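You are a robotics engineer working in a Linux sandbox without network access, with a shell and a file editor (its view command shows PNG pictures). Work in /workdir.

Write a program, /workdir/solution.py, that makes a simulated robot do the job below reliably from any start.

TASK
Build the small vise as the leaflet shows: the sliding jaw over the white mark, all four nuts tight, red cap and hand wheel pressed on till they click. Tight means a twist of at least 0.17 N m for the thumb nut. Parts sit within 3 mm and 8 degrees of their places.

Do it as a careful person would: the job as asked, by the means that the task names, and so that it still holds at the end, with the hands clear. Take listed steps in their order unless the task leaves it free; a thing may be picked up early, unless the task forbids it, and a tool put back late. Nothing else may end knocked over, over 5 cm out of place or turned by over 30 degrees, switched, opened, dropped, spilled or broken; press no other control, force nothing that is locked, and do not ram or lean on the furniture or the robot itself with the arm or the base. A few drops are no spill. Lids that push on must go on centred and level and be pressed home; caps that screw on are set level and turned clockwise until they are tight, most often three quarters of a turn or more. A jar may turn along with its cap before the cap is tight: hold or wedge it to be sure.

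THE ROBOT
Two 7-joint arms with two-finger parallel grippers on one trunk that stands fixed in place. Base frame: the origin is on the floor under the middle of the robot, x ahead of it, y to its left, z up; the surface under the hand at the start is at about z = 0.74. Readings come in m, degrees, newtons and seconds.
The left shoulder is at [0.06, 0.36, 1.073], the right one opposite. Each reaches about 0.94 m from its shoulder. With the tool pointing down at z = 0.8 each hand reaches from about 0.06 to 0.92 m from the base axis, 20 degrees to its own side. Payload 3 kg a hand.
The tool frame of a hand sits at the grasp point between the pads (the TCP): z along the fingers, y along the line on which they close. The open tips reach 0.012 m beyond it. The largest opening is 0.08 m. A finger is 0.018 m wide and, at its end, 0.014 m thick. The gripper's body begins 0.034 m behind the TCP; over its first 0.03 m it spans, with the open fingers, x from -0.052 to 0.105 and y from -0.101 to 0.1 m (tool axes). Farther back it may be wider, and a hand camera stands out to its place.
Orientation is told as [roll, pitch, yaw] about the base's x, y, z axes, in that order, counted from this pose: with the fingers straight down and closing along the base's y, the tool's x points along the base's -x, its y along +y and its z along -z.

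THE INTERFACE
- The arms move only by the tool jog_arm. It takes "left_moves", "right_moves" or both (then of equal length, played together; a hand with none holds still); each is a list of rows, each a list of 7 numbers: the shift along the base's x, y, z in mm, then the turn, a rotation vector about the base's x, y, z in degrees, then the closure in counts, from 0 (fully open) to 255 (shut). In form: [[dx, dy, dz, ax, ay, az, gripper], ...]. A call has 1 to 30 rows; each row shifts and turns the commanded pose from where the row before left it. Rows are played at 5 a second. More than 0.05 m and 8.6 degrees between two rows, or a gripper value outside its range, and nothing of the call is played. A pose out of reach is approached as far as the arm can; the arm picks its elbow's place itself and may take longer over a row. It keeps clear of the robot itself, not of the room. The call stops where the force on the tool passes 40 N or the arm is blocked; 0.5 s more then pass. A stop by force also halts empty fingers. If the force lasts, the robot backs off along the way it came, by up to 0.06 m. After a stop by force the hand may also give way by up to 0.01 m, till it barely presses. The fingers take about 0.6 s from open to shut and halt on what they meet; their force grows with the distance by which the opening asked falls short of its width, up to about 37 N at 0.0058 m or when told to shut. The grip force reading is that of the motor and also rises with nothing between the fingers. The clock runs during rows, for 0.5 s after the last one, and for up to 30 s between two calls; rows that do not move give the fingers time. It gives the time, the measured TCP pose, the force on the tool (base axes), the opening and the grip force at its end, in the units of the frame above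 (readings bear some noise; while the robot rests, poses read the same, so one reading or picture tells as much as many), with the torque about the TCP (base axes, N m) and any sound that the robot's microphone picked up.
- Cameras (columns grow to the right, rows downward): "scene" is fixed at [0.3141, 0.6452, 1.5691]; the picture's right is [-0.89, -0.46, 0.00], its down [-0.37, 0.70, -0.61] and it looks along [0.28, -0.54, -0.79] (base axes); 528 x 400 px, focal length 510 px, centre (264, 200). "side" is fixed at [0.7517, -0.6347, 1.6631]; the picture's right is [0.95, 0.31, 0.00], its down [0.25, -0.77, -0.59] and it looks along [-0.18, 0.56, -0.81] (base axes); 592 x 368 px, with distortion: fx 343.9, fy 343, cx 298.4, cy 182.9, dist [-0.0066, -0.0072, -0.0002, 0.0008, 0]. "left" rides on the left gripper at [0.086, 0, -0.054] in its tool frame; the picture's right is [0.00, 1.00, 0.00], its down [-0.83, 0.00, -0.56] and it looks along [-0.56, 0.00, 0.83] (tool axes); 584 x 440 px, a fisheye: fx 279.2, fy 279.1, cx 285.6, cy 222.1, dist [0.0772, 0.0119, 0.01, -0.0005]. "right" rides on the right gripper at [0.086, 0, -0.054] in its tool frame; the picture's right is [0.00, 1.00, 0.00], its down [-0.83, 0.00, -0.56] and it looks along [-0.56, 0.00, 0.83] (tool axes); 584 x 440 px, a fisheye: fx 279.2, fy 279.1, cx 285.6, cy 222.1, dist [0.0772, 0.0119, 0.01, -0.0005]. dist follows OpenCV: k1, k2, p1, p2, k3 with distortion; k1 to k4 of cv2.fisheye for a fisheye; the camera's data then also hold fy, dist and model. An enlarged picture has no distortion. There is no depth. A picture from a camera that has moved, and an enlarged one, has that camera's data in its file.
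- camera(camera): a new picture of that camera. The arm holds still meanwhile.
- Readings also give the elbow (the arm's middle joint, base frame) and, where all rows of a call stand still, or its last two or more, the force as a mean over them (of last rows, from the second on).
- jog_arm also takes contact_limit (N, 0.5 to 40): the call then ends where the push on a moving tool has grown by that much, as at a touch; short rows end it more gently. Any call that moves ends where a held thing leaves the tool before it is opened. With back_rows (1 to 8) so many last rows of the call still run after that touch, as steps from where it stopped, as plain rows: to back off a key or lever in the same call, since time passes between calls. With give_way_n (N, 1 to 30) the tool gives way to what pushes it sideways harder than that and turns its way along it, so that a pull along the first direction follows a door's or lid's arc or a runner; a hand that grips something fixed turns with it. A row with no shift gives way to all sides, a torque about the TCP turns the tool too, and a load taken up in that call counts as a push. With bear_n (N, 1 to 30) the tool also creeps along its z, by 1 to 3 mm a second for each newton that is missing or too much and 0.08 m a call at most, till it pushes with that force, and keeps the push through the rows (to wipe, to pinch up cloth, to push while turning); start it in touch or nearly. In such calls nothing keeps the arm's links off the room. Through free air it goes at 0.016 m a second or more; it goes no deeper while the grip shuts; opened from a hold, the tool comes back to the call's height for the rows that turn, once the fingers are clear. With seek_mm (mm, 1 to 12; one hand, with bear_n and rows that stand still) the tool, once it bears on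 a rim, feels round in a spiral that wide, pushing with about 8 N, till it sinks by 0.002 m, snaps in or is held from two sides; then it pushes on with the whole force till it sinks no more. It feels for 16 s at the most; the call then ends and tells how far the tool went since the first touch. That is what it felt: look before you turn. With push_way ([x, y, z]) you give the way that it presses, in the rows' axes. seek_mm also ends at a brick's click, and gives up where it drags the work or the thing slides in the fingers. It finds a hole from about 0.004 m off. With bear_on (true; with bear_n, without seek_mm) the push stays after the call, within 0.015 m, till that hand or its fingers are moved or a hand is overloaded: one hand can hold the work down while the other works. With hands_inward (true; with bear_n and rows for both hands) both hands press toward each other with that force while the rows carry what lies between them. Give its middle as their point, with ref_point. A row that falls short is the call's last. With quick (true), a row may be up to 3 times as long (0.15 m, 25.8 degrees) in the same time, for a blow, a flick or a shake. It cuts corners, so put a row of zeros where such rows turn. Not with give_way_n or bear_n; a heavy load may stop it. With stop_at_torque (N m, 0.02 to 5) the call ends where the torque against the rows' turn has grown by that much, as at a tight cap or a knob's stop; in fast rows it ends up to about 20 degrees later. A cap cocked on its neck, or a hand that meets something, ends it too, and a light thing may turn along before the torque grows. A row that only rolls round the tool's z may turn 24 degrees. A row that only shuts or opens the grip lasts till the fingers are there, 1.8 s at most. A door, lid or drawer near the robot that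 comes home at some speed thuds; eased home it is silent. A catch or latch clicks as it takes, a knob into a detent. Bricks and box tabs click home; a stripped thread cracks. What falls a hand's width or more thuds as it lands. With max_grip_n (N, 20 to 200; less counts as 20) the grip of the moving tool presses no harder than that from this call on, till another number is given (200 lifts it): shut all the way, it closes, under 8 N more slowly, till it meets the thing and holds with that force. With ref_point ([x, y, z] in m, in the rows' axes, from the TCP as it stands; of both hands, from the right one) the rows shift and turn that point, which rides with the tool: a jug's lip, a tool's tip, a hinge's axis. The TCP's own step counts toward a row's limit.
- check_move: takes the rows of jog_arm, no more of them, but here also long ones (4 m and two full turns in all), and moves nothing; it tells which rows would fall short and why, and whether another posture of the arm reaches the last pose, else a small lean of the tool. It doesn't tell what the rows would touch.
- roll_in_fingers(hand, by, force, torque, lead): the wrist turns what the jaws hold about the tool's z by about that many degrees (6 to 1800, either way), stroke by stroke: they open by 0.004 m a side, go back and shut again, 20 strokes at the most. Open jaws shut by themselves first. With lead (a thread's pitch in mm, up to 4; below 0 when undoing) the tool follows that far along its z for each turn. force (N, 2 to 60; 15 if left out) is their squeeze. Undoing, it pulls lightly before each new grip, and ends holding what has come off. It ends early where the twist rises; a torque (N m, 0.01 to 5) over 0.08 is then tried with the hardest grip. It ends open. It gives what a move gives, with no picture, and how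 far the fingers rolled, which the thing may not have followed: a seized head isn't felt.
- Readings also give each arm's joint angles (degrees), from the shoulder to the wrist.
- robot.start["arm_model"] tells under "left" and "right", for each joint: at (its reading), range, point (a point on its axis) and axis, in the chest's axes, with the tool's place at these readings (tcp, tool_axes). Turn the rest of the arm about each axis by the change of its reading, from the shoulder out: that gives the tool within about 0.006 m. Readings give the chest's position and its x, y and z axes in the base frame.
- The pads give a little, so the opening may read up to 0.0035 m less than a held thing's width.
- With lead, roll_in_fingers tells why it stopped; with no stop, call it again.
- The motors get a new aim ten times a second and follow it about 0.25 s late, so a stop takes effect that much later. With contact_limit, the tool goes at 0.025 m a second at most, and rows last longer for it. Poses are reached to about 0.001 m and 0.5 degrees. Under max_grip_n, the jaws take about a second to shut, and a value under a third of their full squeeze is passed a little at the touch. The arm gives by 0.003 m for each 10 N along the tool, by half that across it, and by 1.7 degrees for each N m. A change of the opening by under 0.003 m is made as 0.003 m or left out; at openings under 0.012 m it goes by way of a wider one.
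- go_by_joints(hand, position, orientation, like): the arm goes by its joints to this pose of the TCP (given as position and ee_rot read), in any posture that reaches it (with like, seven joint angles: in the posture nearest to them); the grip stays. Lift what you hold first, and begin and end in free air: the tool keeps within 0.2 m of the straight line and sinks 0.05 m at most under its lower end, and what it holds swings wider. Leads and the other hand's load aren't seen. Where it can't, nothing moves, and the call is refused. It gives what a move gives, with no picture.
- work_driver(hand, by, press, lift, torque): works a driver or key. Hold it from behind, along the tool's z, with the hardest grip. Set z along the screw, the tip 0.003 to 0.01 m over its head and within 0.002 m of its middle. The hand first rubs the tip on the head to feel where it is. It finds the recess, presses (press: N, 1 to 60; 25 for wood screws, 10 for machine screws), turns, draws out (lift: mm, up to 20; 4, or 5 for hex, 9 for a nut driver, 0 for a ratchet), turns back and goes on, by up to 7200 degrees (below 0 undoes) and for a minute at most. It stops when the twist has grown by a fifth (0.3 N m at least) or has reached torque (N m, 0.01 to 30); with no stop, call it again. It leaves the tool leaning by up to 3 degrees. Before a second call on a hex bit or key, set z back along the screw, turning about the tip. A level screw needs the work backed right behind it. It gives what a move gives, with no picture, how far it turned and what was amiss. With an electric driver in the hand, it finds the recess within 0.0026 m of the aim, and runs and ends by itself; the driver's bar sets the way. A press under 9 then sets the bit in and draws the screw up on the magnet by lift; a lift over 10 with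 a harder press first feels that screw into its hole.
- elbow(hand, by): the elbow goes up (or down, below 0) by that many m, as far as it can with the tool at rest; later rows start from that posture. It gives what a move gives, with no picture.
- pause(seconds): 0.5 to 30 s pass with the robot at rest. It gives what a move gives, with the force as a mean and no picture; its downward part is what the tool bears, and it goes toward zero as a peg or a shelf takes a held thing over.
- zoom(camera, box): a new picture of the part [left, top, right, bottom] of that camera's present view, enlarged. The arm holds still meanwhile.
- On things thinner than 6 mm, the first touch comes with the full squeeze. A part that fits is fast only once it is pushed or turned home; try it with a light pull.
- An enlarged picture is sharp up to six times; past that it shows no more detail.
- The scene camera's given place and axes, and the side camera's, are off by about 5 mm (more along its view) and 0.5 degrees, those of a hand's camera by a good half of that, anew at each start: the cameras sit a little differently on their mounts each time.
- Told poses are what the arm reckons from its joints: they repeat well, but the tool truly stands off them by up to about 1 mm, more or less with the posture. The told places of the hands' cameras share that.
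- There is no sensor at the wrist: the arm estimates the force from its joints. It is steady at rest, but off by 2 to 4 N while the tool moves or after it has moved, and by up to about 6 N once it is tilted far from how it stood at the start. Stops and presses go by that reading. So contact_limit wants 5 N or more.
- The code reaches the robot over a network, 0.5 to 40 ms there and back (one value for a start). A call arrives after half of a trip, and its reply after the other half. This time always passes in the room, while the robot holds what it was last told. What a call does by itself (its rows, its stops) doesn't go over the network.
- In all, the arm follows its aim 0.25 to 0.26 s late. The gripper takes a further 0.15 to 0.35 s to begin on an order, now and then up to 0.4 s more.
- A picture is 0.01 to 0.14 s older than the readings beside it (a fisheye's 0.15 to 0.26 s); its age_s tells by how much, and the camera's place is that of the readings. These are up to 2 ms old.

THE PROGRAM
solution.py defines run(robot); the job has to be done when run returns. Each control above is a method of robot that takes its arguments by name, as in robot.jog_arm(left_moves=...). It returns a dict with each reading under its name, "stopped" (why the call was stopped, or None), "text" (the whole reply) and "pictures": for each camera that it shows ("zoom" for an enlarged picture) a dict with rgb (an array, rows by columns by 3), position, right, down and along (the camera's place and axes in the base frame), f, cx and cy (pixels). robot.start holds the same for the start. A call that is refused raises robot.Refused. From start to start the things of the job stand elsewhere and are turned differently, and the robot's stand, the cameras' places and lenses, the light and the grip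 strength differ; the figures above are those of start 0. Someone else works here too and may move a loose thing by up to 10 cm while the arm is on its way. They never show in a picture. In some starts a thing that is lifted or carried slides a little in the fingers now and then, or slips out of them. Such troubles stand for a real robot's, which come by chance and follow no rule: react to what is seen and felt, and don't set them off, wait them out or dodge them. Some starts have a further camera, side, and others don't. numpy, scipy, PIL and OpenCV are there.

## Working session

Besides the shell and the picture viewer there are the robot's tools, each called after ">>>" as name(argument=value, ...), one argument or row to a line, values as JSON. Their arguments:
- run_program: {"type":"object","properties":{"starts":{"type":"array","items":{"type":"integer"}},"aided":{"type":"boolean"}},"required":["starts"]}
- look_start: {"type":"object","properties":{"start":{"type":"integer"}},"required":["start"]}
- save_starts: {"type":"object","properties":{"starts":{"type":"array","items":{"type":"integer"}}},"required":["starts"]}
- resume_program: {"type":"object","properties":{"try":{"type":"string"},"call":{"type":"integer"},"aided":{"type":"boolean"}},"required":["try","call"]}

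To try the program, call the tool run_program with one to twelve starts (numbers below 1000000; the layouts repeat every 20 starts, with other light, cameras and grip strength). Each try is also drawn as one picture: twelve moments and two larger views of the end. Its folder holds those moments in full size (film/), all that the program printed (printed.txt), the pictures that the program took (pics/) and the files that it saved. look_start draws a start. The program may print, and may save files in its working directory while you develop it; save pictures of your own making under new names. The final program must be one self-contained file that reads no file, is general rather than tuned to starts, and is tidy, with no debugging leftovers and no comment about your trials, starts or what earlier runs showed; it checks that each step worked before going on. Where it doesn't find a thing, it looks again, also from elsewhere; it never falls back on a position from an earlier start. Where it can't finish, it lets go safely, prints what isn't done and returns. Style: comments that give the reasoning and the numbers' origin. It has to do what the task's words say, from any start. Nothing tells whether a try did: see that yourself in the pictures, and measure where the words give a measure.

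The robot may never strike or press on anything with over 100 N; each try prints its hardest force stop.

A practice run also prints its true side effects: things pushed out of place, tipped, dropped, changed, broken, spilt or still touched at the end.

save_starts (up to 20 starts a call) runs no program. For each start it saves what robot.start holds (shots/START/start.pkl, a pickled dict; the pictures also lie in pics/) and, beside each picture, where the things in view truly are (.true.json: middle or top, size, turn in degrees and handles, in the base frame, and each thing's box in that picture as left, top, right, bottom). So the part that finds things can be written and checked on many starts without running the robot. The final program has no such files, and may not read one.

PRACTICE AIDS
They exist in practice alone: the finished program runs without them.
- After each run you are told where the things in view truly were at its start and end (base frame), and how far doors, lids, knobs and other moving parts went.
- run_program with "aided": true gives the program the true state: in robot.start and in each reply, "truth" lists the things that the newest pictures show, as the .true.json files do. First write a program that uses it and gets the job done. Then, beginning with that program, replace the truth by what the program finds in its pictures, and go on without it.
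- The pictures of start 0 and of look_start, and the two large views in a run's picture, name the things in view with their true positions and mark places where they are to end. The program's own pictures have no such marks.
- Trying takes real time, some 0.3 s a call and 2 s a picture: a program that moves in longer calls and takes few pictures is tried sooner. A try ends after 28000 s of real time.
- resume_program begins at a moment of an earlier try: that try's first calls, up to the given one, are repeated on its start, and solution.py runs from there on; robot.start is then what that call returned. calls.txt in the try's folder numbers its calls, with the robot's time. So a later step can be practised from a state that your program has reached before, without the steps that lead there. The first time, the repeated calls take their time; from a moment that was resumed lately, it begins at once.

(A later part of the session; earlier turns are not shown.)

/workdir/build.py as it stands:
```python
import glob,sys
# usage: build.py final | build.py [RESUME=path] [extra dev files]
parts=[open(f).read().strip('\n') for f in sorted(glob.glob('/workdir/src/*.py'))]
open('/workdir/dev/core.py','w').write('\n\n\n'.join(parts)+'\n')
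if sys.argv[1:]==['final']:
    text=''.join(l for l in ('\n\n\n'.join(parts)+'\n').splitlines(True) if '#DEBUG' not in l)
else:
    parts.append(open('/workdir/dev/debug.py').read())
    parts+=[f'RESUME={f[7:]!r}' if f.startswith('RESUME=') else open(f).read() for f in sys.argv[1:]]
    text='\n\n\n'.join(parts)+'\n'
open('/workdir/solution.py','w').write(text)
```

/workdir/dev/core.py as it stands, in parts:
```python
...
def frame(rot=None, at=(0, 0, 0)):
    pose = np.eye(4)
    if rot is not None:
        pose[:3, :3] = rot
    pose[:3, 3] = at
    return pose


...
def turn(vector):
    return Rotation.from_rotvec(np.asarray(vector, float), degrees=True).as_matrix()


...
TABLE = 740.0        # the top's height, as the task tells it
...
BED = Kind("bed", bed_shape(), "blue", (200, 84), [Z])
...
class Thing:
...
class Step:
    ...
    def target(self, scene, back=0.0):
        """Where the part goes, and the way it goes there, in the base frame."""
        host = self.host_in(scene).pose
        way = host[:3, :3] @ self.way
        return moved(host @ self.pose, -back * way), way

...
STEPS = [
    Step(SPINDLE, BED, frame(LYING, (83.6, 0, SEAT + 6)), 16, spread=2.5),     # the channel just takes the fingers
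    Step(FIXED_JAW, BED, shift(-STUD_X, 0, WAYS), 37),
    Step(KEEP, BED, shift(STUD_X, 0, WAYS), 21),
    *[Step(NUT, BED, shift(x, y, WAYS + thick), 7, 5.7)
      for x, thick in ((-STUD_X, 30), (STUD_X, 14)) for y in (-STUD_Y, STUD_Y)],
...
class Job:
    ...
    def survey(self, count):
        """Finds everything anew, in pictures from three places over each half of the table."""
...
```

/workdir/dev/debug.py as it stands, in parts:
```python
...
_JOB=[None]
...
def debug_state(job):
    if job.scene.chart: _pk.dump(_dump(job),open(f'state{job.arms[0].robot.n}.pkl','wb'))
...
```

>>> run_program(
  starts=[40,43,47,48,51,52,53,55,56,57,58,59],
)

```text
start 40: the program ran to its end; ended at 1578 s after 654 calls; force stops 0; side effects: none; picture: runs/027_start40/film.png
truly, at the start (base frame, m): blue vise bed middle [0.665, -0.024, 0.779], turned 142.0 degrees; vise spindle middle [0.683, 0.205, 0.77], turned 176.0 degrees; bronze saddle middle [0.743, 0.272, 0.779], turned 113.0 degrees; fixed jaw middle [0.485, 0.32, 0.771], turned 12.0 degrees; sliding jaw middle [0.473, 0.222, 0.771], turned 179.0 degrees; spindle keep middle [0.493, 0.108, 0.763], turned -178.0 degrees; copper jaw face middle [0.56, 0.182, 0.768], turned 100.0 degrees; copper jaw face middle [0.588, 0.114, 0.768], turned -61.0 degrees; thumb nut middle [0.563, -0.269, 0.763], turned 17.0 degrees; thumb nut middle [0.64, -0.439, 0.752], turned 9.0 degrees; thumb nut middle [0.489, -0.283, 0.763], turned 95.0 degrees; thumb nut middle [0.552, -0.317, 0.763], turned 67.0 degrees; retaining cap middle [0.554, -0.383, 0.763], turned 175.0 degrees; hand wheel middle [0.632, -0.38, 0.774], turned -71.0 degrees; fittings board middle [0.548, -0.347, 0.748], turned -84.0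 degrees; jaw board middle [0.583, 0.21, 0.754], turned -93.0 degrees
truly, at the end (base frame, m): blue vise bed middle [0.631, -0.044, 0.779], turned 148.0 degrees; vise spindle middle [0.61, -0.031, 0.775], turned 58.0 degrees; bronze saddle middle [0.611, -0.032, 0.789], turned 149.0 degrees; fixed jaw middle [0.698, -0.086, 0.797], turned 148.0 degrees; sliding jaw middle [0.614, -0.034, 0.797], turned 149.0 degrees; spindle keep middle [0.561, 0.0, 0.789], turned 149.0 degrees; copper jaw face middle [0.682, -0.076, 0.8], turned 148.0 degrees; copper jaw face middle [0.634, -0.046, 0.8], turned -31.0 degrees; thumb nut middle [0.716, -0.066, 0.819], turned 17.0 degrees; thumb nut middle [0.547, -0.022, 0.803], turned 148.0 degrees; thumb nut middle [0.689, -0.11, 0.819], turned 97.0 degrees; thumb nut middle [0.574, 0.022, 0.803], turned 79.0 degrees; retaining cap middle [0.611, -0.032, 0.819], turned -158.0 degrees; hand wheel middle [0.52, 0.025, 0.775], turned -121.0 degrees; blue work t-shirt middle [0.623, -0.603, 0.791], its own corners (two of the hem, then the upper outer ends) [[0.541, -0.586, 0.742], [0.565, -0.584, 0.741], [0.546, -0.641, 0.763], [0.538, -0.615, 0.741]], the middle of its top edge [0.65, -0.611, 0.841], 11% lying open; yellow polishing cloth middle [0.63, 0.437, 0.759], its own corners [[0.765, 0.42, 0.741], [0.641, 0.396, 0.741], [0.52, 0.511, 0.741], [0.603, 0.381, 0.742]], 21% lying open
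The vise is built.

start 43: the program ran to its end; ended at 1473 s after 599 calls; force stops 0; side effects: none; picture: runs/027_start43/film.png
truly, at the start (base frame, m): blue vise bed middle [0.694, -0.096, 0.779], turned -137.0 degrees; vise spindle middle [0.73, 0.215, 0.77], turned 179.0 degrees; bronze saddle middle [0.676, 0.147, 0.789], turned 176.0 degrees; fixed jaw middle [0.52, 0.325, 0.771], turned -75.0 degrees; sliding jaw middle [0.526, 0.205, 0.771], turned 144.0 degrees; spindle keep middle [0.56, 0.13, 0.763], turned -90.0 degrees; copper jaw face middle [0.783, 0.205, 0.752], turned 111.0 degrees; copper jaw face middle [0.656, 0.287, 0.768], turned -154.0 degrees; thumb nut middle [0.756, -0.301, 0.763], turned -112.0 degrees; thumb nut middle [0.618, -0.377, 0.763], turned -66.0 degrees; thumb nut middle [0.527, -0.356, 0.763], turned -172.0 degrees; thumb nut middle [0.673, -0.237, 0.747], turned -108.0 degrees; retaining cap middle [0.686, -0.425, 0.763], turned 46.0 degrees; hand wheel middle [0.721, -0.389, 0.774], turned -88.0 degrees; jaw board middle [0.63, 0.215, 0.754], turned -90.0 degrees; fittings board middle [0.649, -0.334, 0.748], turned -100.0 degrees
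truly, at the end (base frame, m): blue vise bed middle [0.694, -0.096, 0.779], turned -137.0 degrees; vise spindle middle [0.675, -0.114, 0.775], turned 133.0 degrees; bronze saddle middle [0.677, -0.112, 0.789], turned -136.0 degrees; fixed jaw middle [0.752, -0.042, 0.797], turned -137.0 degrees; sliding jaw middle [0.679, -0.11, 0.797], turned -136.0 degrees; spindle keep middle [0.633, -0.154, 0.789], turned -136.0 degrees; copper jaw face middle [0.696, -0.094, 0.8], turned 44.0 degrees; copper jaw face middle [0.737, -0.056, 0.8], turned -137.0 degrees; thumb nut middle [0.737, -0.02, 0.819], turned -109.0 degrees; thumb nut middle [0.773, -0.057, 0.819], turned -42.0 degrees; thumb nut middle [0.615, -0.134, 0.803], turned -171.0 degrees; thumb nut middle [0.651, -0.172, 0.803], turned -157.0 degrees; retaining cap middle [0.677, -0.112, 0.819], turned 63.0 degrees; hand wheel middle [0.598, -0.187, 0.775], turned 133.0 degrees; blue work t-shirt middle [0.674, -0.602, 0.791], its own corners (two of the hem, then the upper outer ends) [[0.592, -0.585, 0.742], [0.615, -0.584, 0.741], [0.596, -0.64, 0.763], [0.588, -0.615, 0.741]], the middle of its top edge [0.701, -0.609, 0.84], 11% lying open; yellow polishing cloth middle [0.68, 0.437, 0.759], its own corners [[0.815, 0.42, 0.741], [0.691, 0.396, 0.741], [0.57, 0.511, 0.741], [0.653, 0.381, 0.742]], 21% lying open
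The vise is built.

start 47: the program ran to its end; ended at 1703 s after 735 calls; force stops 0; side effects: none; picture: runs/027_start47/film.png
truly, at the start (base frame, m): blue vise bed middle [0.623, -0.135, 0.779], turned 74.0 degrees; vise spindle middle [0.681, 0.122, 0.77], turned -177.0 degrees; bronze saddle middle [0.631, 0.085, 0.789], turned 131.0 degrees; fixed jaw middle [0.439, 0.206, 0.768], turned -140.0 degrees; sliding jaw middle [0.512, 0.104, 0.771], turned -86.0 degrees; spindle keep middle [0.552, 0.024, 0.763], turned -86.0 degrees; copper jaw face middle [0.584, 0.22, 0.768], turned -144.0 degrees; copper jaw face middle [0.605, 0.126, 0.768], turned 94.0 degrees; thumb nut middle [0.701, -0.374, 0.763], turned -167.0 degrees; thumb nut middle [0.417, -0.454, 0.747], turned 37.0 degrees; thumb nut middle [0.546, -0.349, 0.763], turned 14.0 degrees; thumb nut middle [0.692, -0.531, 0.75], turned -164.0 degrees; retaining cap middle [0.516, -0.41, 0.763], turned 171.0 degrees; hand wheel middle [0.66, -0.471, 0.774], turned -76.0 degrees; fittings board middle [0.58, -0.43, 0.748], turned -90.0 degrees; jaw board middle [0.581, 0.116, 0.754], turned -86.0 degrees
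truly, at the end (base frame, m): blue vise bed middle [0.571, -0.179, 0.779], turned 77.0 degrees; vise spindle middle [0.576, -0.155, 0.775], turned -14.0 degrees; bronze saddle middle [0.576, -0.156, 0.789], turned 77.0 degrees; fixed jaw middle [0.553, -0.256, 0.797], turned 76.0 degrees; sliding jaw middle [0.576, -0.159, 0.797], turned 77.0 degrees; spindle keep middle [0.59, -0.098, 0.789], turned -103.0 degrees; copper jaw face middle [0.571, -0.181, 0.8], turned -103.0 degrees; copper jaw face middle [0.557, -0.238, 0.8], turned 76.0 degrees; thumb nut middle [0.577, -0.267, 0.819], turned -179.0 degrees; thumb nut middle [0.565, -0.092, 0.803], turned 17.0 degrees; thumb nut middle [0.526, -0.255, 0.819], turned -30.0 degrees; thumb nut middle [0.615, -0.104, 0.803], turned -38.0 degrees; retaining cap middle [0.576, -0.156, 0.819], turned -163.0 degrees; hand wheel middle [0.601, -0.052, 0.775], turned 174.0 degrees; fittings board middle [0.58, -0.43, 0.748], turned -90.0 degrees; blue work t-shirt middle [0.624, -0.699, 0.785], its own corners (two of the hem, then the upper outer ends) [[0.541, -0.686, 0.742], [0.565, -0.685, 0.741], [0.545, -0.742, 0.764], [0.537, -0.715, 0.742]], the middle of its top edge [0.653, -0.697, 0.828], 11% lying open
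The vise is built.

start 48: the program ran to its end; ended at 1881 s after 869 calls; force stops 0; side effects: none; picture: runs/027_start48/film.png
truly, at the start (base frame, m): blue vise bed middle [0.537, -0.119, 0.779], turned 6.0 degrees; vise spindle middle [0.577, 0.106, 0.77], turned 177.0 degrees; bronze saddle middle [0.519, 0.03, 0.789], turned -22.0 degrees; fixed jaw middle [0.334, 0.22, 0.764], turned -26.0 degrees; sliding jaw middle [0.409, 0.088, 0.771], turned 98.0 degrees; spindle keep middle [0.635, 0.065, 0.747], turned -26.0 degrees; copper jaw face middle [0.482, 0.209, 0.768], turned 0.0 degrees; copper jaw face middle [0.33, 0.023, 0.746], turned 130.0 degrees; thumb nut middle [0.442, -0.48, 0.763], turned 145.0 degrees; thumb nut middle [0.357, -0.492, 0.747], turned 116.0 degrees; thumb nut middle [0.369, -0.39, 0.75], turned -158.0 degrees; thumb nut middle [0.479, -0.559, 0.747], turned -22.0 degrees; retaining cap middle [0.542, -0.405, 0.763], turned -141.0 degrees; hand wheel middle [0.577, -0.487, 0.774], turned -81.0 degrees; fittings board middle [0.502, -0.437, 0.748], turned -97.0 degrees; jaw board middle [0.477, 0.111, 0.754], turned -93.0 degrees
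truly, at the end (base frame, m): blue vise bed middle [0.522, -0.121, 0.779], turned 4.0 degrees; vise spindle middle [0.547, -0.119, 0.775], turned -86.0 degrees; bronze saddle middle [0.546, -0.119, 0.789], turned 5.0 degrees; fixed jaw middle [0.443, -0.127, 0.797], turned 5.0 degrees; sliding jaw middle [0.542, -0.119, 0.797], turned 5.0 degrees; spindle keep middle [0.605, -0.115, 0.789], turned 4.0 degrees; copper jaw face middle [0.463, -0.125, 0.8], turned 5.0 degrees; copper jaw face middle [0.519, -0.121, 0.8], turned -175.0 degrees; thumb nut middle [0.44, -0.153, 0.819], turned 180.0 degrees; thumb nut middle [0.436, -0.102, 0.819], turned 155.0 degrees; thumb nut middle [0.603, -0.088, 0.803], turned 178.0 degrees; thumb nut middle [0.607, -0.14, 0.803], turned 127.0 degrees; retaining cap middle [0.546, -0.119, 0.819], turned -109.0 degrees; hand wheel middle [0.653, -0.111, 0.775], turned 99.0 degrees; blue work t-shirt middle [0.523, -0.703, 0.793], its own corners (two of the hem, then the upper outer ends) [[0.442, -0.686, 0.742], [0.465, -0.684, 0.741], [0.446, -0.74, 0.763], [0.439, -0.715, 0.741]], the middle of its top edge [0.551, -0.712, 0.841], 10% lying open; fittings board middle [0.502, -0.437, 0.748], turned -97.0 degrees
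nut: it is no longer where it was seen
sliding jaw: the fingers did not close on it as planned
The vise is built.

start 51: the program ran to its end; ended at 1480 s after 582 calls; force stops 0; side effects: none; picture: runs/027_start51/film.png
truly, at the start (base frame, m): blue vise bed middle [0.505, 0.042, 0.779], turned -25.0 degrees; vise spindle middle [0.534, 0.309, 0.77], turned -180.0 degrees; bronze saddle middle [0.633, 0.287, 0.773], turned -26.0 degrees; fixed jaw middle [0.349, 0.415, 0.771], turned 6.0 degrees; sliding jaw middle [0.364, 0.301, 0.771], turned -90.0 degrees; spindle keep middle [0.363, 0.201, 0.763], turned 162.0 degrees; copper jaw face middle [0.387, 0.348, 0.768], turned -96.0 degrees; copper jaw face middle [0.414, 0.409, 0.768], turned 62.0 degrees; thumb nut middle [0.508, -0.197, 0.763], turned 32.0 degrees; thumb nut middle [0.441, -0.237, 0.763], turned 168.0 degrees; thumb nut middle [0.375, -0.29, 0.763], turned 109.0 degrees; thumb nut middle [0.484, -0.291, 0.763], turned 11.0 degrees; retaining cap middle [0.313, -0.216, 0.747], turned 14.0 degrees; hand wheel middle [0.579, -0.303, 0.774], turned -90.0 degrees; jaw board middle [0.434, 0.308, 0.754], turned -90.0 degrees; fittings board middle [0.511, -0.244, 0.748], turned -104.0 degrees
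truly, at the end (base frame, m): blue vise bed middle [0.504, 0.042, 0.779], turned -25.0 degrees; vise spindle middle [0.526, 0.031, 0.775], turned -116.0 degrees; bronze saddle middle [0.526, 0.032, 0.789], turned -25.0 degrees; fixed jaw middle [0.433, 0.075, 0.797], turned -25.0 degrees; sliding jaw middle [0.523, 0.032, 0.797], turned -25.0 degrees; spindle keep middle [0.579, 0.006, 0.789], turned 155.0 degrees; copper jaw face middle [0.502, 0.042, 0.8], turned 155.0 degrees; copper jaw face middle [0.451, 0.067, 0.8], turned -25.0 degrees; thumb nut middle [0.417, 0.054, 0.819], turned 42.0 degrees; thumb nut middle [0.568, -0.017, 0.803], turned 169.0 degrees; thumb nut middle [0.44, 0.101, 0.819], turned 122.0 degrees; thumb nut middle [0.591, 0.029, 0.803], turned 14.0 degrees; retaining cap middle [0.526, 0.032, 0.819], turned 48.0 degrees; hand wheel middle [0.622, -0.015, 0.775], turned -116.0 degrees; blue work t-shirt middle [0.523, -0.503, 0.792], its own corners (two of the hem, then the upper outer ends) [[0.442, -0.486, 0.742], [0.465, -0.484, 0.741], [0.446, -0.54, 0.763], [0.439, -0.515, 0.741]], the middle of its top edge [0.551, -0.511, 0.841], 11% lying open; yellow polishing cloth middle [0.529, 0.537, 0.759], its own corners [[0.665, 0.52, 0.741], [0.541, 0.496, 0.741], [0.42, 0.611, 0.741], [0.503, 0.481, 0.742]], 21% lying open
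The vise is built.

start 52: the program ran to its end; ended at 1489 s after 609 calls; force stops 1, the hardest at 40 N; side effects: none; picture: runs/027_start52/film.png
truly, at the start (base frame, m): blue vise bed middle [0.51, -0.081, 0.779], turned -143.0 degrees; vise spindle middle [0.618, 0.213, 0.77], turned 178.0 degrees; bronze saddle middle [0.571, 0.148, 0.789], turned 29.0 degrees; fixed jaw middle [0.411, 0.313, 0.771], turned -38.0 degrees; sliding jaw middle [0.677, 0.234, 0.755], turned 167.0 degrees; spindle keep middle [0.446, 0.132, 0.763], turned -91.0 degrees; copper jaw face middle [0.52, 0.294, 0.768], turned 179.0 degrees; copper jaw face middle [0.419, 0.233, 0.768], turned -125.0 degrees; thumb nut middle [0.55, -0.274, 0.763], turned -116.0 degrees; thumb nut middle [0.502, -0.377, 0.763], turned -58.0 degrees; thumb nut middle [0.67, -0.296, 0.75], turned 66.0 degrees; thumb nut middle [0.4, -0.364, 0.75], turned 108.0 degrees; retaining cap middle [0.419, -0.427, 0.747], turned -115.0 degrees; hand wheel middle [0.615, -0.37, 0.774], turned -72.0 degrees; fittings board middle [0.535, -0.329, 0.748], turned -90.0 degrees; jaw board middle [0.518, 0.215, 0.754], turned -91.0 degrees
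truly, at the end (base frame, m): blue vise bed middle [0.509, -0.081, 0.779], turned -143.0 degrees; vise spindle middle [0.489, -0.096, 0.775], turned 128.0 degrees; bronze saddle middle [0.49, -0.096, 0.789], turned 38.0 degrees; fixed jaw middle [0.572, -0.033, 0.797], turned -143.0 degrees; sliding jaw middle [0.492, -0.094, 0.797], turned -143.0 degrees; spindle keep middle [0.443, -0.132, 0.789], turned -143.0 degrees; copper jaw face middle [0.511, -0.079, 0.8], turned 37.0 degrees; copper jaw face middle [0.557, -0.045, 0.8], turned -143.0 degrees; thumb nut middle [0.592, -0.05, 0.819], turned -109.0 degrees; thumb nut middle [0.56, -0.009, 0.819], turned -32.0 degrees; thumb nut middle [0.459, -0.152, 0.803], turned 80.0 degrees; thumb nut middle [0.428, -0.111, 0.803], turned -51.0 degrees; retaining cap middle [0.49, -0.096, 0.819], turned -149.0 degrees; hand wheel middle [0.405, -0.161, 0.775], turned 128.0 degrees; blue work t-shirt middle [0.573, -0.603, 0.793], its own corners (two of the hem, then the upper outer ends) [[0.492, -0.586, 0.742], [0.515, -0.584, 0.741], [0.496, -0.64, 0.763], [0.489, -0.615, 0.741]], the middle of its top edge [0.601, -0.612, 0.841], 10% lying open; yellow polishing cloth middle [0.58, 0.437, 0.759], its own corners [[0.715, 0.42, 0.741], [0.591, 0.396, 0.741], [0.47, 0.511, 0.741], [0.553, 0.381, 0.742]], 21% lying open
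The vise is built.

start 53: the program ran to its end; ended at 1661 s after 655 calls; force stops 0; side effects: none; picture: runs/027_start53/film.png
truly, at the start (base frame, m): blue vise bed middle [0.645, -0.02, 0.779], turned -162.0 degrees; vise spindle middle [0.658, 0.256, 0.77], turned -175.0 degrees; bronze saddle middle [0.614, 0.227, 0.789], turned -66.0 degrees; fixed jaw middle [0.466, 0.313, 0.771], turned 51.0 degrees; sliding jaw middle [0.49, 0.232, 0.771], turned -84.0 degrees; spindle keep middle [0.539, 0.152, 0.763], turned 112.0 degrees; copper jaw face middle [0.686, 0.352, 0.752], turned 3.0 degrees; copper jaw face middle [0.572, 0.357, 0.768], turned 75.0 degrees; thumb nut middle [0.532, -0.304, 0.763], turned 44.0 degrees; thumb nut middle [0.493, -0.194, 0.75], turned -46.0 degrees; thumb nut middle [0.438, -0.337, 0.75], turned 70.0 degrees; thumb nut middle [0.681, -0.281, 0.763], turned 47.0 degrees; retaining cap middle [0.539, -0.214, 0.763], turned 132.0 degrees; hand wheel middle [0.653, -0.341, 0.774], turned -77.0 degrees; jaw board middle [0.559, 0.246, 0.754], turned -84.0 degrees; fittings board middle [0.576, -0.295, 0.748], turned -94.0 degrees
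truly, at the end (base frame, m): blue vise bed middle [0.645, -0.02, 0.779], turned -163.0 degrees; vise spindle middle [0.621, -0.027, 0.775], turned 107.0 degrees; bronze saddle middle [0.621, -0.027, 0.789], turned -163.0 degrees; fixed jaw middle [0.72, 0.004, 0.797], turned -163.0 degrees; sliding jaw middle [0.624, -0.026, 0.797], turned -162.0 degrees; spindle keep middle [0.567, -0.045, 0.789], turned 18.0 degrees; copper jaw face middle [0.647, -0.019, 0.8], turned 18.0 degrees; copper jaw face middle [0.701, -0.001, 0.8], turned -163.0 degrees; thumb nut middle [0.733, -0.019, 0.819], turned 39.0 degrees; thumb nut middle [0.574, -0.07, 0.803], turned -69.0 degrees; thumb nut middle [0.558, -0.02, 0.803], turned 178.0 degrees; thumb nut middle [0.717, 0.03, 0.819], turned 57.0 degrees; retaining cap middle [0.621, -0.027, 0.819], turned 145.0 degrees; hand wheel middle [0.519, -0.059, 0.775], turned -72.0 degrees; blue work t-shirt middle [0.623, -0.553, 0.792], its own corners (two of the hem, then the upper outer ends) [[0.542, -0.535, 0.742], [0.565, -0.534, 0.741], [0.546, -0.59, 0.763], [0.539, -0.565, 0.741]], the middle of its top edge [0.651, -0.561, 0.841], 10% lying open; yellow polishing cloth middle [0.63, 0.487, 0.759], its own corners [[0.765, 0.47, 0.741], [0.641, 0.446, 0.741], [0.52, 0.561, 0.741], [0.603, 0.431, 0.742]], 21% lying open
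The vise is built.

start 55: the program ran to its end; ended at 1625 s after 639 calls; force stops 0; side effects: none; picture: runs/027_start55/film.png
truly, at the start (base frame, m): blue vise bed middle [0.643, 0.001, 0.779], turned 7.0 degrees; vise spindle middle [0.681, 0.298, 0.77], turned 177.0 degrees; bronze saddle middle [0.585, 0.205, 0.789], turned 139.0 degrees; fixed jaw middle [0.552, 0.378, 0.771], turned 167.0 degrees; sliding jaw middle [0.511, 0.295, 0.771], turned -91.0 degrees; spindle keep middle [0.482, 0.204, 0.763], turned 85.0 degrees; copper jaw face middle [0.621, 0.271, 0.768], turned 71.0 degrees; copper jaw face middle [0.731, 0.256, 0.752], turned 125.0 degrees; thumb nut middle [0.629, -0.356, 0.747], turned -79.0 degrees; thumb nut middle [0.695, -0.327, 0.747], turned 77.0 degrees; thumb nut middle [0.677, -0.148, 0.763], turned -48.0 degrees; thumb nut middle [0.611, -0.134, 0.752], turned -175.0 degrees; retaining cap middle [0.455, -0.246, 0.763], turned 165.0 degrees; hand wheel middle [0.659, -0.271, 0.774], turned -73.0 degrees; jaw board middle [0.581, 0.3, 0.754], turned -91.0 degrees; fittings board middle [0.576, -0.236, 0.748], turned -86.0 degrees
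truly, at the end (base frame, m): blue vise bed middle [0.643, 0.001, 0.779], turned 7.0 degrees; vise spindle middle [0.668, 0.003, 0.775], turned -84.0 degrees; bronze saddle middle [0.665, 0.003, 0.789], turned -172.0 degrees; fixed jaw middle [0.565, -0.008, 0.797], turned 6.0 degrees; sliding jaw middle [0.662, 0.003, 0.797], turned 7.0 degrees; spindle keep middle [0.726, 0.011, 0.789], turned 7.0 degrees; copper jaw face middle [0.584, -0.005, 0.8], turned 7.0 degrees; copper jaw face middle [0.639, 0.0, 0.8], turned -173.0 degrees; thumb nut middle [0.722, 0.036, 0.803], turned -80.0 degrees; thumb nut middle [0.557, 0.017, 0.819], turned 25.0 degrees; thumb nut middle [0.563, -0.035, 0.819], turned -50.0 degrees; thumb nut middle [0.729, -0.016, 0.803], turned 178.0 degrees; retaining cap middle [0.665, 0.003, 0.819], turned 177.0 degrees; hand wheel middle [0.774, 0.015, 0.775], turned 97.0 degrees; blue work t-shirt middle [0.623, -0.502, 0.791], its own corners (two of the hem, then the upper outer ends) [[0.541, -0.486, 0.742], [0.565, -0.484, 0.741], [0.546, -0.541, 0.763], [0.538, -0.515, 0.741]], the middle of its top edge [0.65, -0.509, 0.841], 11% lying open; yellow polishing cloth middle [0.63, 0.537, 0.759], its own corners [[0.765, 0.52, 0.741], [0.641, 0.496, 0.741], [0.52, 0.611, 0.741], [0.603, 0.481, 0.742]], 21% lying open
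The vise is built.

start 56: the program ran to its end; ended at 1598 s after 630 calls; force stops 0; side effects: none; picture: runs/027_start56/film.png
truly, at the start (base frame, m): blue vise bed middle [0.645, -0.138, 0.779], turned 126.0 degrees; vise spindle middle [0.727, 0.167, 0.77], turned -179.0 degrees; bronze saddle middle [0.787, 0.097, 0.773], turned 65.0 degrees; fixed jaw middle [0.52, 0.256, 0.771], turned 37.0 degrees; sliding jaw middle [0.557, 0.157, 0.771], turned -89.0 degrees; spindle keep middle [0.559, 0.079, 0.763], turned -89.0 degrees; copper jaw face middle [0.652, 0.265, 0.768], turned -26.0 degrees; copper jaw face middle [0.66, 0.149, 0.768], turned -128.0 degrees; thumb nut middle [0.517, -0.442, 0.752], turned -96.0 degrees; thumb nut middle [0.671, -0.35, 0.763], turned 81.0 degrees; thumb nut middle [0.597, -0.281, 0.747], turned -113.0 degrees; thumb nut middle [0.773, -0.477, 0.752], turned 3.0 degrees; retaining cap middle [0.677, -0.423, 0.763], turned 79.0 degrees; hand wheel middle [0.736, -0.419, 0.774], turned -76.0 degrees; jaw board middle [0.627, 0.165, 0.754], turned -89.0 degrees; fittings board middle [0.656, -0.379, 0.748], turned -89.0 degrees
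truly, at the end (base frame, m): blue vise bed middle [0.645, -0.139, 0.779], turned 126.0 degrees; vise spindle middle [0.631, -0.119, 0.775], turned 36.0 degrees; bronze saddle middle [0.631, -0.12, 0.789], turned 126.0 degrees; fixed jaw middle [0.692, -0.202, 0.797], turned 126.0 degrees; sliding jaw middle [0.632, -0.122, 0.797], turned 125.0 degrees; spindle keep middle [0.596, -0.072, 0.789], turned -54.0 degrees; copper jaw face middle [0.646, -0.141, 0.8], turned -54.0 degrees; copper jaw face middle [0.681, -0.186, 0.8], turned 126.0 degrees; thumb nut middle [0.617, -0.056, 0.803], turned -179.0 degrees; thumb nut middle [0.716, -0.191, 0.819], turned 81.0 degrees; thumb nut middle [0.674, -0.222, 0.819], turned 175.0 degrees; thumb nut middle [0.575, -0.087, 0.803], turned 177.0 degrees; retaining cap middle [0.631, -0.12, 0.819], turned 106.0 degrees; hand wheel middle [0.568, -0.033, 0.775], turned 36.0 degrees; blue work t-shirt middle [0.673, -0.653, 0.793], its own corners (two of the hem, then the upper outer ends) [[0.591, -0.636, 0.742], [0.615, -0.634, 0.741], [0.596, -0.69, 0.763], [0.588, -0.665, 0.741]], the middle of its top edge [0.701, -0.662, 0.841], 10% lying open; fittings board middle [0.655, -0.379, 0.748], turned -89.0 degrees
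The vise is built.

start 57: the program ran to its end; ended at 707 s after 704 calls; force stops 0; side effects: none; picture: runs/027_start57/film.png
truly, at the start (base frame, m): blue vise bed middle [0.493, 0.01, 0.779], turned -45.0 degrees; vise spindle middle [0.543, 0.265, 0.77], turned 179.0 degrees; bronze saddle middle [0.403, 0.155, 0.789], turned -49.0 degrees; fixed jaw middle [0.32, 0.341, 0.771], turned 44.0 degrees; sliding jaw middle [0.373, 0.259, 0.771], turned -90.0 degrees; spindle keep middle [0.32, 0.18, 0.763], turned 119.0 degrees; copper jaw face middle [0.451, 0.332, 0.768], turned -170.0 degrees; copper jaw face middle [0.455, 0.25, 0.768], turned 16.0 degrees; thumb nut middle [0.365, -0.264, 0.763], turned -152.0 degrees; thumb nut middle [0.307, -0.238, 0.75], turned -152.0 degrees; thumb nut middle [0.449, -0.252, 0.763], turned 177.0 degrees; thumb nut middle [0.554, -0.221, 0.763], turned 50.0 degrees; retaining cap middle [0.339, -0.428, 0.751], turned 21.0 degrees; hand wheel middle [0.515, -0.333, 0.774], turned -83.0 degrees; vise leaflet middle [0.752, 0.102, 0.873], turned -89.0 degrees; jaw board middle [0.443, 0.266, 0.754], turned -90.0 degrees
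truly, at the end (base frame, m): blue vise bed middle [0.493, 0.01, 0.779], turned -45.0 degrees; vise spindle middle [0.51, -0.008, 0.775], turned -135.0 degrees; bronze saddle middle [0.404, 0.155, 0.789], turned -49.0 degrees; fixed jaw middle [0.438, 0.066, 0.797], turned -45.0 degrees; sliding jaw middle [0.374, 0.259, 0.771], turned -90.0 degrees; spindle keep middle [0.431, 0.072, 0.823], turned 126.0 degrees; copper jaw face middle [0.451, 0.332, 0.768], turned -170.0 degrees; copper jaw face middle [0.456, 0.25, 0.768], turned 16.0 degrees; thumb nut middle [0.365, -0.264, 0.763], turned -152.0 degrees; thumb nut middle [0.307, -0.238, 0.75], turned -152.0 degrees; thumb nut middle [0.449, -0.252, 0.763], turned 177.0 degrees; thumb nut middle [0.554, -0.221, 0.763], turned 50.0 degrees; retaining cap middle [0.339, -0.428, 0.751], turned 21.0 degrees; hand wheel middle [0.515, -0.333, 0.774], turned -83.0 degrees; blue work t-shirt middle [0.473, -0.553, 0.793], its own corners (two of the hem, then the upper outer ends) [[0.392, -0.536, 0.742], [0.415, -0.534, 0.741], [0.396, -0.59, 0.763], [0.389, -0.565, 0.741]], the middle of its top edge [0.501, -0.562, 0.841], 10% lying open; yellow polishing cloth middle [0.48, 0.487, 0.759], its own corners [[0.615, 0.47, 0.741], [0.491, 0.446, 0.741], [0.37, 0.561, 0.741], [0.453, 0.431, 0.742]], 21% lying open
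keep: it has slipped from the fingers
keep: it is not in sight
keep: it is not in sight
keep: it is not in sight
keep: it is not in sight
keep: it is not in sight
keep: it is not in sight
keep: it is not in sight
keep: it is not in sight
keep: it is not in sight
keep: it is not in sight
keep: it is not in sight
Not done: keep, nut, nut, nut, nut, saddle, sliding jaw, cap, face, face, wheel

start 58: the program ran to its end; ended at 1663 s after 653 calls; force stops 0; side effects: none; picture: runs/027_start58/film.png
truly, at the start (base frame, m): blue vise bed middle [0.565, -0.017, 0.779], turned -130.0 degrees; vise spindle middle [0.643, 0.267, 0.77], turned -178.0 degrees; bronze saddle middle [0.567, 0.206, 0.789], turned 73.0 degrees; fixed jaw middle [0.47, 0.373, 0.771], turned 140.0 degrees; sliding jaw middle [0.485, 0.26, 0.771], turned 6.0 degrees; spindle keep middle [0.476, 0.176, 0.763], turned -88.0 degrees; copper jaw face middle [0.567, 0.375, 0.768], turned -91.0 degrees; copper jaw face middle [0.574, 0.317, 0.768], turned 133.0 degrees; thumb nut middle [0.716, -0.227, 0.75], turned 40.0 degrees; thumb nut middle [0.528, -0.338, 0.763], turned 88.0 degrees; thumb nut middle [0.556, -0.182, 0.747], turned -55.0 degrees; thumb nut middle [0.443, -0.341, 0.75], turned 108.0 degrees; retaining cap middle [0.631, -0.184, 0.751], turned 13.0 degrees; hand wheel middle [0.66, -0.321, 0.774], turned -74.0 degrees; jaw board middle [0.543, 0.264, 0.754], turned -88.0 degrees; fittings board middle [0.58, -0.28, 0.748], turned -90.0 degrees
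truly, at the end (base frame, m): blue vise bed middle [0.563, -0.016, 0.779], turned -130.0 degrees; vise spindle middle [0.548, -0.035, 0.775], turned 140.0 degrees; bronze saddle middle [0.548, -0.034, 0.789], turned 50.0 degrees; fixed jaw middle [0.615, 0.044, 0.797], turned -130.0 degrees; sliding jaw middle [0.55, -0.031, 0.797], turned -130.0 degrees; spindle keep middle [0.51, -0.08, 0.789], turned -130.0 degrees; copper jaw face middle [0.565, -0.013, 0.8], turned 50.0 degrees; copper jaw face middle [0.602, 0.029, 0.8], turned -131.0 degrees; thumb nut middle [0.49, -0.063, 0.803], turned 43.0 degrees; thumb nut middle [0.598, 0.065, 0.819], turned 124.0 degrees; thumb nut middle [0.637, 0.031, 0.819], turned -73.0 degrees; thumb nut middle [0.53, -0.097, 0.803], turned 157.0 degrees; retaining cap middle [0.548, -0.034, 0.819], turned -126.0 degrees; hand wheel middle [0.479, -0.116, 0.775], turned 139.0 degrees; blue work t-shirt middle [0.623, -0.553, 0.793], its own corners (two of the hem, then the upper outer ends) [[0.542, -0.535, 0.742], [0.565, -0.534, 0.741], [0.546, -0.59, 0.763], [0.539, -0.565, 0.741]], the middle of its top edge [0.651, -0.562, 0.841], 10% lying open; yellow polishing cloth middle [0.63, 0.487, 0.759], its own corners [[0.765, 0.47, 0.741], [0.641, 0.446, 0.741], [0.52, 0.561, 0.741], [0.603, 0.431, 0.742]], 21% lying open
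The vise is built.

start 59: the program ran to its end; ended at 1580 s after 619 calls; force stops 0; side effects: none; picture: runs/027_start59/film.png
truly, at the start (base frame, m): blue vise bed middle [0.623, -0.028, 0.779], turned -49.0 degrees; vise spindle middle [0.675, 0.215, 0.77], turned 166.0 degrees; bronze saddle middle [0.608, 0.189, 0.789], turned -106.0 degrees; fixed jaw middle [0.5, 0.345, 0.771], turned 175.0 degrees; sliding jaw middle [0.508, 0.247, 0.771], turned -103.0 degrees; spindle keep middle [0.45, 0.182, 0.763], turned 43.0 degrees; copper jaw face middle [0.622, 0.338, 0.768], turned -75.0 degrees; copper jaw face middle [0.604, 0.241, 0.768], turned 77.0 degrees; thumb nut middle [0.554, -0.378, 0.747], turned 99.0 degrees; thumb nut middle [0.676, -0.191, 0.75], turned 164.0 degrees; thumb nut middle [0.581, -0.243, 0.763], turned -42.0 degrees; thumb nut middle [0.462, -0.355, 0.763], turned 10.0 degrees; retaining cap middle [0.482, -0.204, 0.763], turned 109.0 degrees; hand wheel middle [0.652, -0.327, 0.774], turned -80.0 degrees; jaw board middle [0.578, 0.238, 0.754], turned -103.0 degrees; yellow polishing cloth middle [0.63, 0.487, 0.759], its own corners [[0.765, 0.47, 0.741], [0.641, 0.446, 0.741], [0.52, 0.561, 0.741], [0.603, 0.431, 0.742]], 21% lying open
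truly, at the end (base frame, m): blue vise bed middle [0.623, -0.028, 0.779], turned -49.0 degrees; vise spindle middle [0.64, -0.047, 0.775], turned -139.0 degrees; bronze saddle middle [0.638, -0.045, 0.789], turned -49.0 degrees; fixed jaw middle [0.571, 0.031, 0.797], turned -49.0 degrees; sliding jaw middle [0.636, -0.043, 0.797], turned -49.0 degrees; spindle keep middle [0.678, -0.091, 0.789], turned -49.0 degrees; copper jaw face middle [0.621, -0.025, 0.8], turned 131.0 degrees; copper jaw face middle [0.584, 0.017, 0.8], turned -49.0 degrees; thumb nut middle [0.697, -0.074, 0.803], turned -151.0 degrees; thumb nut middle [0.658, -0.108, 0.803], turned -13.0 degrees; thumb nut middle [0.548, 0.018, 0.819], turned -33.0 degrees; thumb nut middle [0.587, 0.052, 0.819], turned 28.0 degrees; retaining cap middle [0.638, -0.045, 0.819], turned 126.0 degrees; hand wheel middle [0.709, -0.127, 0.775], turned -139.0 degrees; blue work t-shirt middle [0.623, -0.553, 0.793], its own corners (two of the hem, then the upper outer ends) [[0.542, -0.535, 0.742], [0.565, -0.534, 0.741], [0.546, -0.59, 0.763], [0.539, -0.565, 0.741]], the middle of its top edge [0.651, -0.562, 0.841], 10% lying open; yellow polishing cloth middle [0.63, 0.487, 0.759], its own corners [[0.765, 0.47, 0.741], [0.641, 0.446, 0.741], [0.52, 0.561, 0.741], [0.603, 0.431, 0.742]], 21% lying open
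The vise is built.
```

View /workdir/runs/027_start57/film.png

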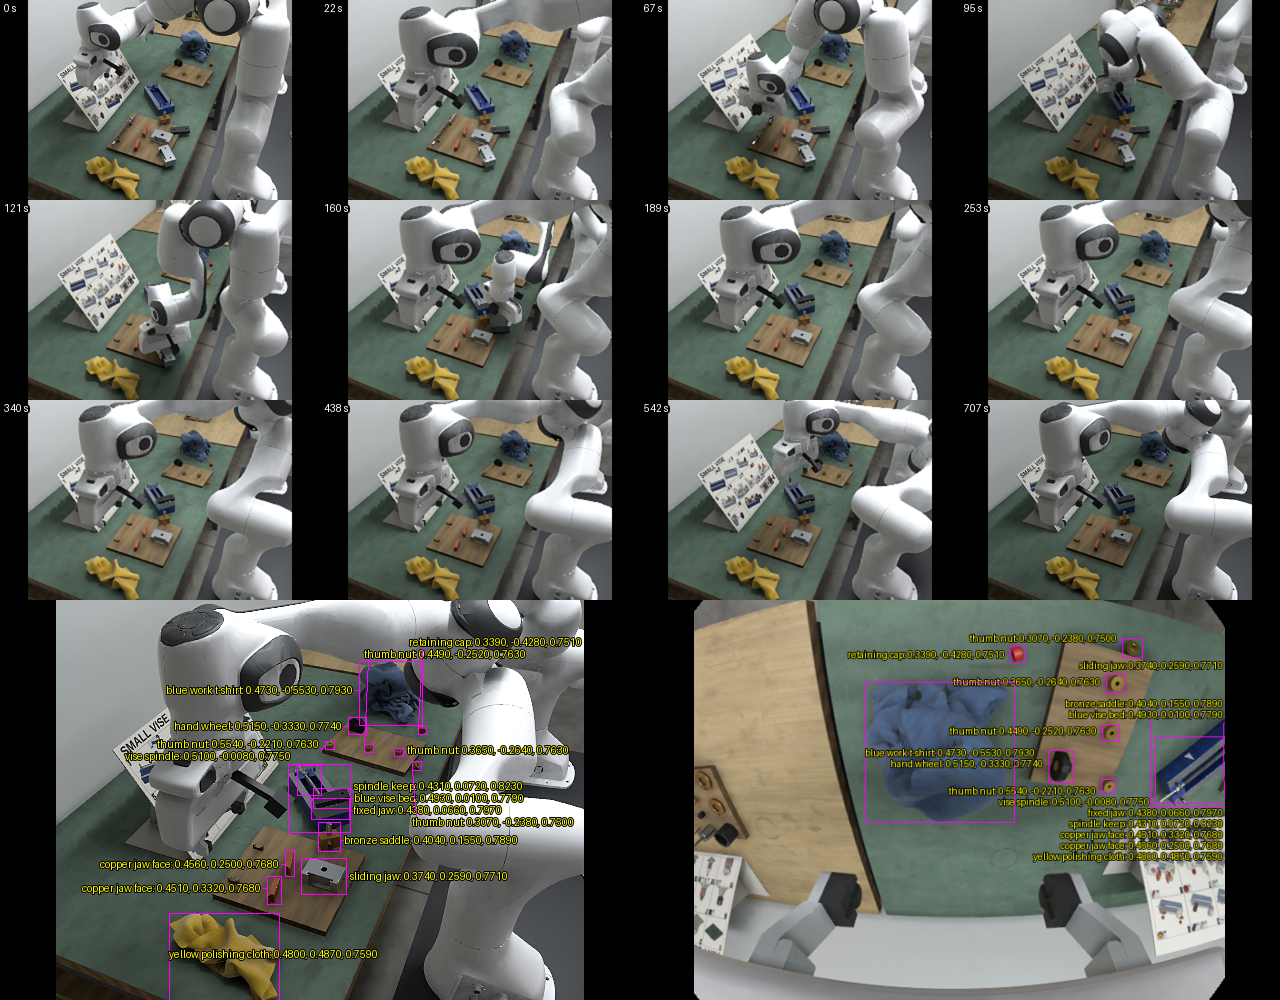

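```bash
cd /workdir; ls runs/027_start57 runs/027_start57/film; ls runs/027_start57/pics | wc -l; awk '{print $1,$2,$4}' runs/027_start57/calls.txt | sed -n 95,135p | tr '\n' ';'; cmp solution.py final_027.py && echo same
```

```text
runs/027_start57:
calls.txt
film
film.png
pics
printed.txt
solution.py

runs/027_start57/film:
00_0s.png
01_22s.png
02_67s.png
03_95s.png
04_121s.png
05_160s.png
06_189s.png
07_253s.png
08_340s.png
09_438s.png
10_542s.png
11_707s.png
894
95 120.2 jog_arm;96 121.2 pause;97 122.8 jog_arm;98 127.3 jog_arm;99 128.4 pause;100 128.4 zoom;101 130.6 jog_arm;102 131.6 pause;103 131.6 zoom;104 132.8 jog_arm;105 133.8 pause;106 138.5 jog_arm;107 139.6 pause;108 140.5 jog_arm;109 142.0 jog_arm;110 143.2 jog_arm;111 144.3 jog_arm;112 145.3 pause;113 145.4 zoom;114 151.5 jog_arm;115 158.8 jog_arm;116 160.4 jog_arm;117 161.1 jog_arm;118 162.2 pause;119 162.2 zoom;120 165.6 jog_arm;121 166.8 jog_arm;122 170.1 jog_arm;123 171.1 pause;124 172.7 jog_arm;125 173.8 pause;126 175.3 jog_arm;127 178.4 jog_arm;128 179.5 jog_arm;129 180.8 jog_arm;130 182.0 jog_arm;131 183.3 jog_arm;132 189.4 jog_arm;133 190.2 jog_arm;134 191.3 jog_arm;135 192.3 pause;same
```

```bash
cd /workdir && awk '{print $1,$2,$4}' runs/027_start57/calls.txt | sed -n 126,200p | tr '\n' ';'; cat > dev/r57.py <<'E'
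def debug_begin(job):
    _JOB[0]=job
    sc=job.scene
    job.survey(0)
    for step in STEPS[:2]: sc.built.append(Thing(step.kind.shape,step.target(sc)[0],step.kind))
    sc.loose=[]; sc.cradles=[]
    for k in range(3): job.survey(k)
    STEPS[:]=STEPS[:2]
    job.finish=lambda:False
E
python build.py dev/r57.py
```

```text
126 175.3 jog_arm;127 178.4 jog_arm;128 179.5 jog_arm;129 180.8 jog_arm;130 182.0 jog_arm;131 183.3 jog_arm;132 189.4 jog_arm;133 190.2 jog_arm;134 191.3 jog_arm;135 192.3 pause;136 192.4 zoom;137 192.4 zoom;138 192.5 zoom;139 192.5 zoom;140 192.6 zoom;141 192.6 zoom;142 195.3 jog_arm;143 196.3 pause;144 196.4 zoom;145 196.4 zoom;146 196.4 zoom;147 196.5 zoom;148 196.6 zoom;149 196.6 zoom;150 199.5 jog_arm;151 200.5 pause;152 200.5 zoom;153 200.6 zoom;154 200.6 zoom;155 200.7 zoom;156 200.7 zoom;157 200.8 zoom;158 204.1 jog_arm;159 204.8 jog_arm;160 206.0 jog_arm;161 207.0 pause;162 207.0 zoom;163 207.1 zoom;164 207.1 zoom;165 207.2 zoom;166 207.2 zoom;167 207.2 zoom;168 209.8 jog_arm;169 210.8 pause;170 210.9 zoom;171 210.9 zoom;172 210.9 zoom;173 211.0 zoom;174 211.0 zoom;175 211.1 zoom;176 214.0 jog_arm;177 215.0 pause;178 215.1 zoom;179 215.1 zoom;180 215.1 zoom;181 215.2 zoom;182 215.2 zoom;183 215.3 zoom;184 217.8 jog_arm;185 239.3 jog_arm;186 240.5 jog_arm;187 241.5 pause;188 241.5 zoom;189 241.6 zoom;190 241.6 zoom;191 241.7 zoom;192 241.7 zoom;193 241.7 zoom;194 244.3 jog_arm;195 245.3 pause;196 245.3 zoom;197 245.4 zoom;198 245.4 zoom;199 245.5 zoom;200 245.5 zoom;
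```

>>> resume_program(
  try="027_start57",
  call=133,
)

```text
start 57: the program crashed; ended at 217 s after 56 calls; force stops 0; side effects: none; picture: runs/028_start57/film.png
truly, at the start (base frame, m): blue vise bed middle [0.493, 0.01, 0.779], turned -45.0 degrees; vise spindle middle [0.543, 0.265, 0.77], turned 179.0 degrees; bronze saddle middle [0.403, 0.155, 0.789], turned -49.0 degrees; fixed jaw middle [0.32, 0.341, 0.771], turned 44.0 degrees; sliding jaw middle [0.373, 0.259, 0.771], turned -90.0 degrees; spindle keep middle [0.32, 0.18, 0.763], turned 119.0 degrees; copper jaw face middle [0.451, 0.332, 0.768], turned -170.0 degrees; copper jaw face middle [0.455, 0.25, 0.768], turned 16.0 degrees; thumb nut middle [0.365, -0.264, 0.763], turned -152.0 degrees; thumb nut middle [0.307, -0.238, 0.75], turned -152.0 degrees; thumb nut middle [0.449, -0.252, 0.763], turned 177.0 degrees; thumb nut middle [0.554, -0.221, 0.763], turned 50.0 degrees; retaining cap middle [0.339, -0.428, 0.751], turned 21.0 degrees; hand wheel middle [0.515, -0.333, 0.774], turned -83.0 degrees; vise leaflet middle [0.752, 0.102, 0.873], turned -89.0 degrees; jaw board middle [0.443, 0.266, 0.754], turned -90.0 degrees
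truly, at the end (base frame, m): blue vise bed middle [0.493, 0.01, 0.779], turned -45.0 degrees; vise spindle middle [0.51, -0.008, 0.775], turned -135.0 degrees; bronze saddle middle [0.404, 0.155, 0.789], turned -49.0 degrees; fixed jaw middle [0.438, 0.066, 0.797], turned -45.0 degrees; sliding jaw middle [0.374, 0.259, 0.771], turned -90.0 degrees; spindle keep middle [0.431, 0.072, 0.823], turned 126.0 degrees; copper jaw face middle [0.451, 0.332, 0.768], turned -170.0 degrees; copper jaw face middle [0.456, 0.25, 0.768], turned 16.0 degrees; thumb nut middle [0.365, -0.264, 0.763], turned -152.0 degrees; thumb nut middle [0.307, -0.238, 0.75], turned -152.0 degrees; thumb nut middle [0.449, -0.252, 0.763], turned 177.0 degrees; thumb nut middle [0.554, -0.221, 0.763], turned 50.0 degrees; retaining cap middle [0.339, -0.428, 0.751], turned 21.0 degrees; hand wheel middle [0.515, -0.333, 0.774], turned -83.0 degrees; blue work t-shirt middle [0.473, -0.553, 0.793], its own corners (two of the hem, then the upper outer ends) [[0.392, -0.536, 0.742], [0.415, -0.534, 0.741], [0.396, -0.59, 0.763], [0.389, -0.565, 0.741]], the middle of its top edge [0.501, -0.562, 0.841], 10% lying open; yellow polishing cloth middle [0.48, 0.487, 0.759], its own corners [[0.615, 0.47, 0.741], [0.491, 0.446, 0.741], [0.37, 0.561, 0.741], [0.453, 0.431, 0.742]], 21% lying open
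Traceback (most recent call last):
  File "solution.py", line 2070, in run
    debug_begin(job)  #DEBUG
    ~~~~~~~~~~~^^^^^
  File "solution.py", line 2143, in debug_begin
    job.survey(0)
    ~~~~~~~~~~^^^
  File "solution.py", line 1675, in survey
    demand(self.scene.bed, "the bed is not in sight")
    ~~~~~~^^^^^^^^^^^^^^^^^^^^^^^^^^^^^^^^^^^^^^^^^^^
  File "solution.py", line 1603, in demand
    raise Trouble(trouble)
<run_path>.Trouble: the bed is not in sight
```

```bash
cd /workdir && cat > dev/r57.py <<'E'
def debug_begin(job):
    _JOB[0]=job
    sc=job.scene
    sc.bed=[Thing(BED.shape,frame(turn(-45*Z),(493,10,TABLE)),BED)]
    for step in STEPS[:2]: sc.built.append(Thing(step.kind.shape,step.target(sc)[0],step.kind))
    for k in range(3): job.survey(k)
    debug_state(job)
    job.finish=lambda:False
E
python build.py dev/r57.py
```

```text
(no output)
```

>>> resume_program(
  try="027_start57",
  call=133,
)

```text
start 57: the program ran to its end; ended at 305 s after 160 calls; force stops 0; side effects: none; picture: runs/029_start57/film.png
truly, at the start (base frame, m): blue vise bed middle [0.493, 0.01, 0.779], turned -45.0 degrees; vise spindle middle [0.543, 0.265, 0.77], turned 179.0 degrees; bronze saddle middle [0.403, 0.155, 0.789], turned -49.0 degrees; fixed jaw middle [0.32, 0.341, 0.771], turned 44.0 degrees; sliding jaw middle [0.373, 0.259, 0.771], turned -90.0 degrees; spindle keep middle [0.32, 0.18, 0.763], turned 119.0 degrees; copper jaw face middle [0.451, 0.332, 0.768], turned -170.0 degrees; copper jaw face middle [0.455, 0.25, 0.768], turned 16.0 degrees; thumb nut middle [0.365, -0.264, 0.763], turned -152.0 degrees; thumb nut middle [0.307, -0.238, 0.75], turned -152.0 degrees; thumb nut middle [0.449, -0.252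, 0.763], turned 177.0 degrees; thumb nut middle [0.554, -0.221, 0.763], turned 50.0 degrees; retaining cap middle [0.339, -0.428, 0.751], turned 21.0 degrees; hand wheel middle [0.515, -0.333, 0.774], turned -83.0 degrees; vise leaflet middle [0.752, 0.102, 0.873], turned -89.0 degrees; jaw board middle [0.443, 0.266, 0.754], turned -90.0 degrees
truly, at the end (base frame, m): blue vise bed middle [0.493, 0.01, 0.779], turned -45.0 degrees; vise spindle middle [0.51, -0.008, 0.775], turned -135.0 degrees; bronze saddle middle [0.404, 0.155, 0.789], turned -49.0 degrees; fixed jaw middle [0.438, 0.066, 0.797], turned -45.0 degrees; sliding jaw middle [0.374, 0.259, 0.771], turned -90.0 degrees; spindle keep middle [0.431, 0.072, 0.823], turned 126.0 degrees; copper jaw face middle [0.451, 0.332, 0.768], turned -170.0 degrees; copper jaw face middle [0.456, 0.25, 0.768], turned 16.0 degrees; thumb nut middle [0.365, -0.264, 0.763], turned -152.0 degrees; thumb nut middle [0.307, -0.238, 0.75], turned -152.0 degrees; thumb nut middle [0.449, -0.252, 0.763], turned 177.0 degrees; thumb nut middle [0.554, -0.221, 0.763], turned 50.0 degrees; retaining cap middle [0.339, -0.428, 0.751], turned 21.0 degrees; hand wheel middle [0.515, -0.333, 0.774], turned -83.0 degrees; blue work t-shirt middle [0.473, -0.553, 0.793], its own corners (two of the hem, then the upper outer ends) [[0.392, -0.536, 0.742], [0.415, -0.534, 0.741], [0.396, -0.59, 0.763], [0.389, -0.565, 0.741]], the middle of its top edge [0.501, -0.562, 0.841], 10% lying open; yellow polishing cloth middle [0.48, 0.487, 0.759], its own corners [[0.615, 0.47, 0.741], [0.491, 0.446, 0.741], [0.37, 0.561, 0.741], [0.453, 0.431, 0.742]], 21% lying open
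Not done: keep, nut, nut, nut, nut, saddle, sliding jaw, cap, face, face, wheel
```

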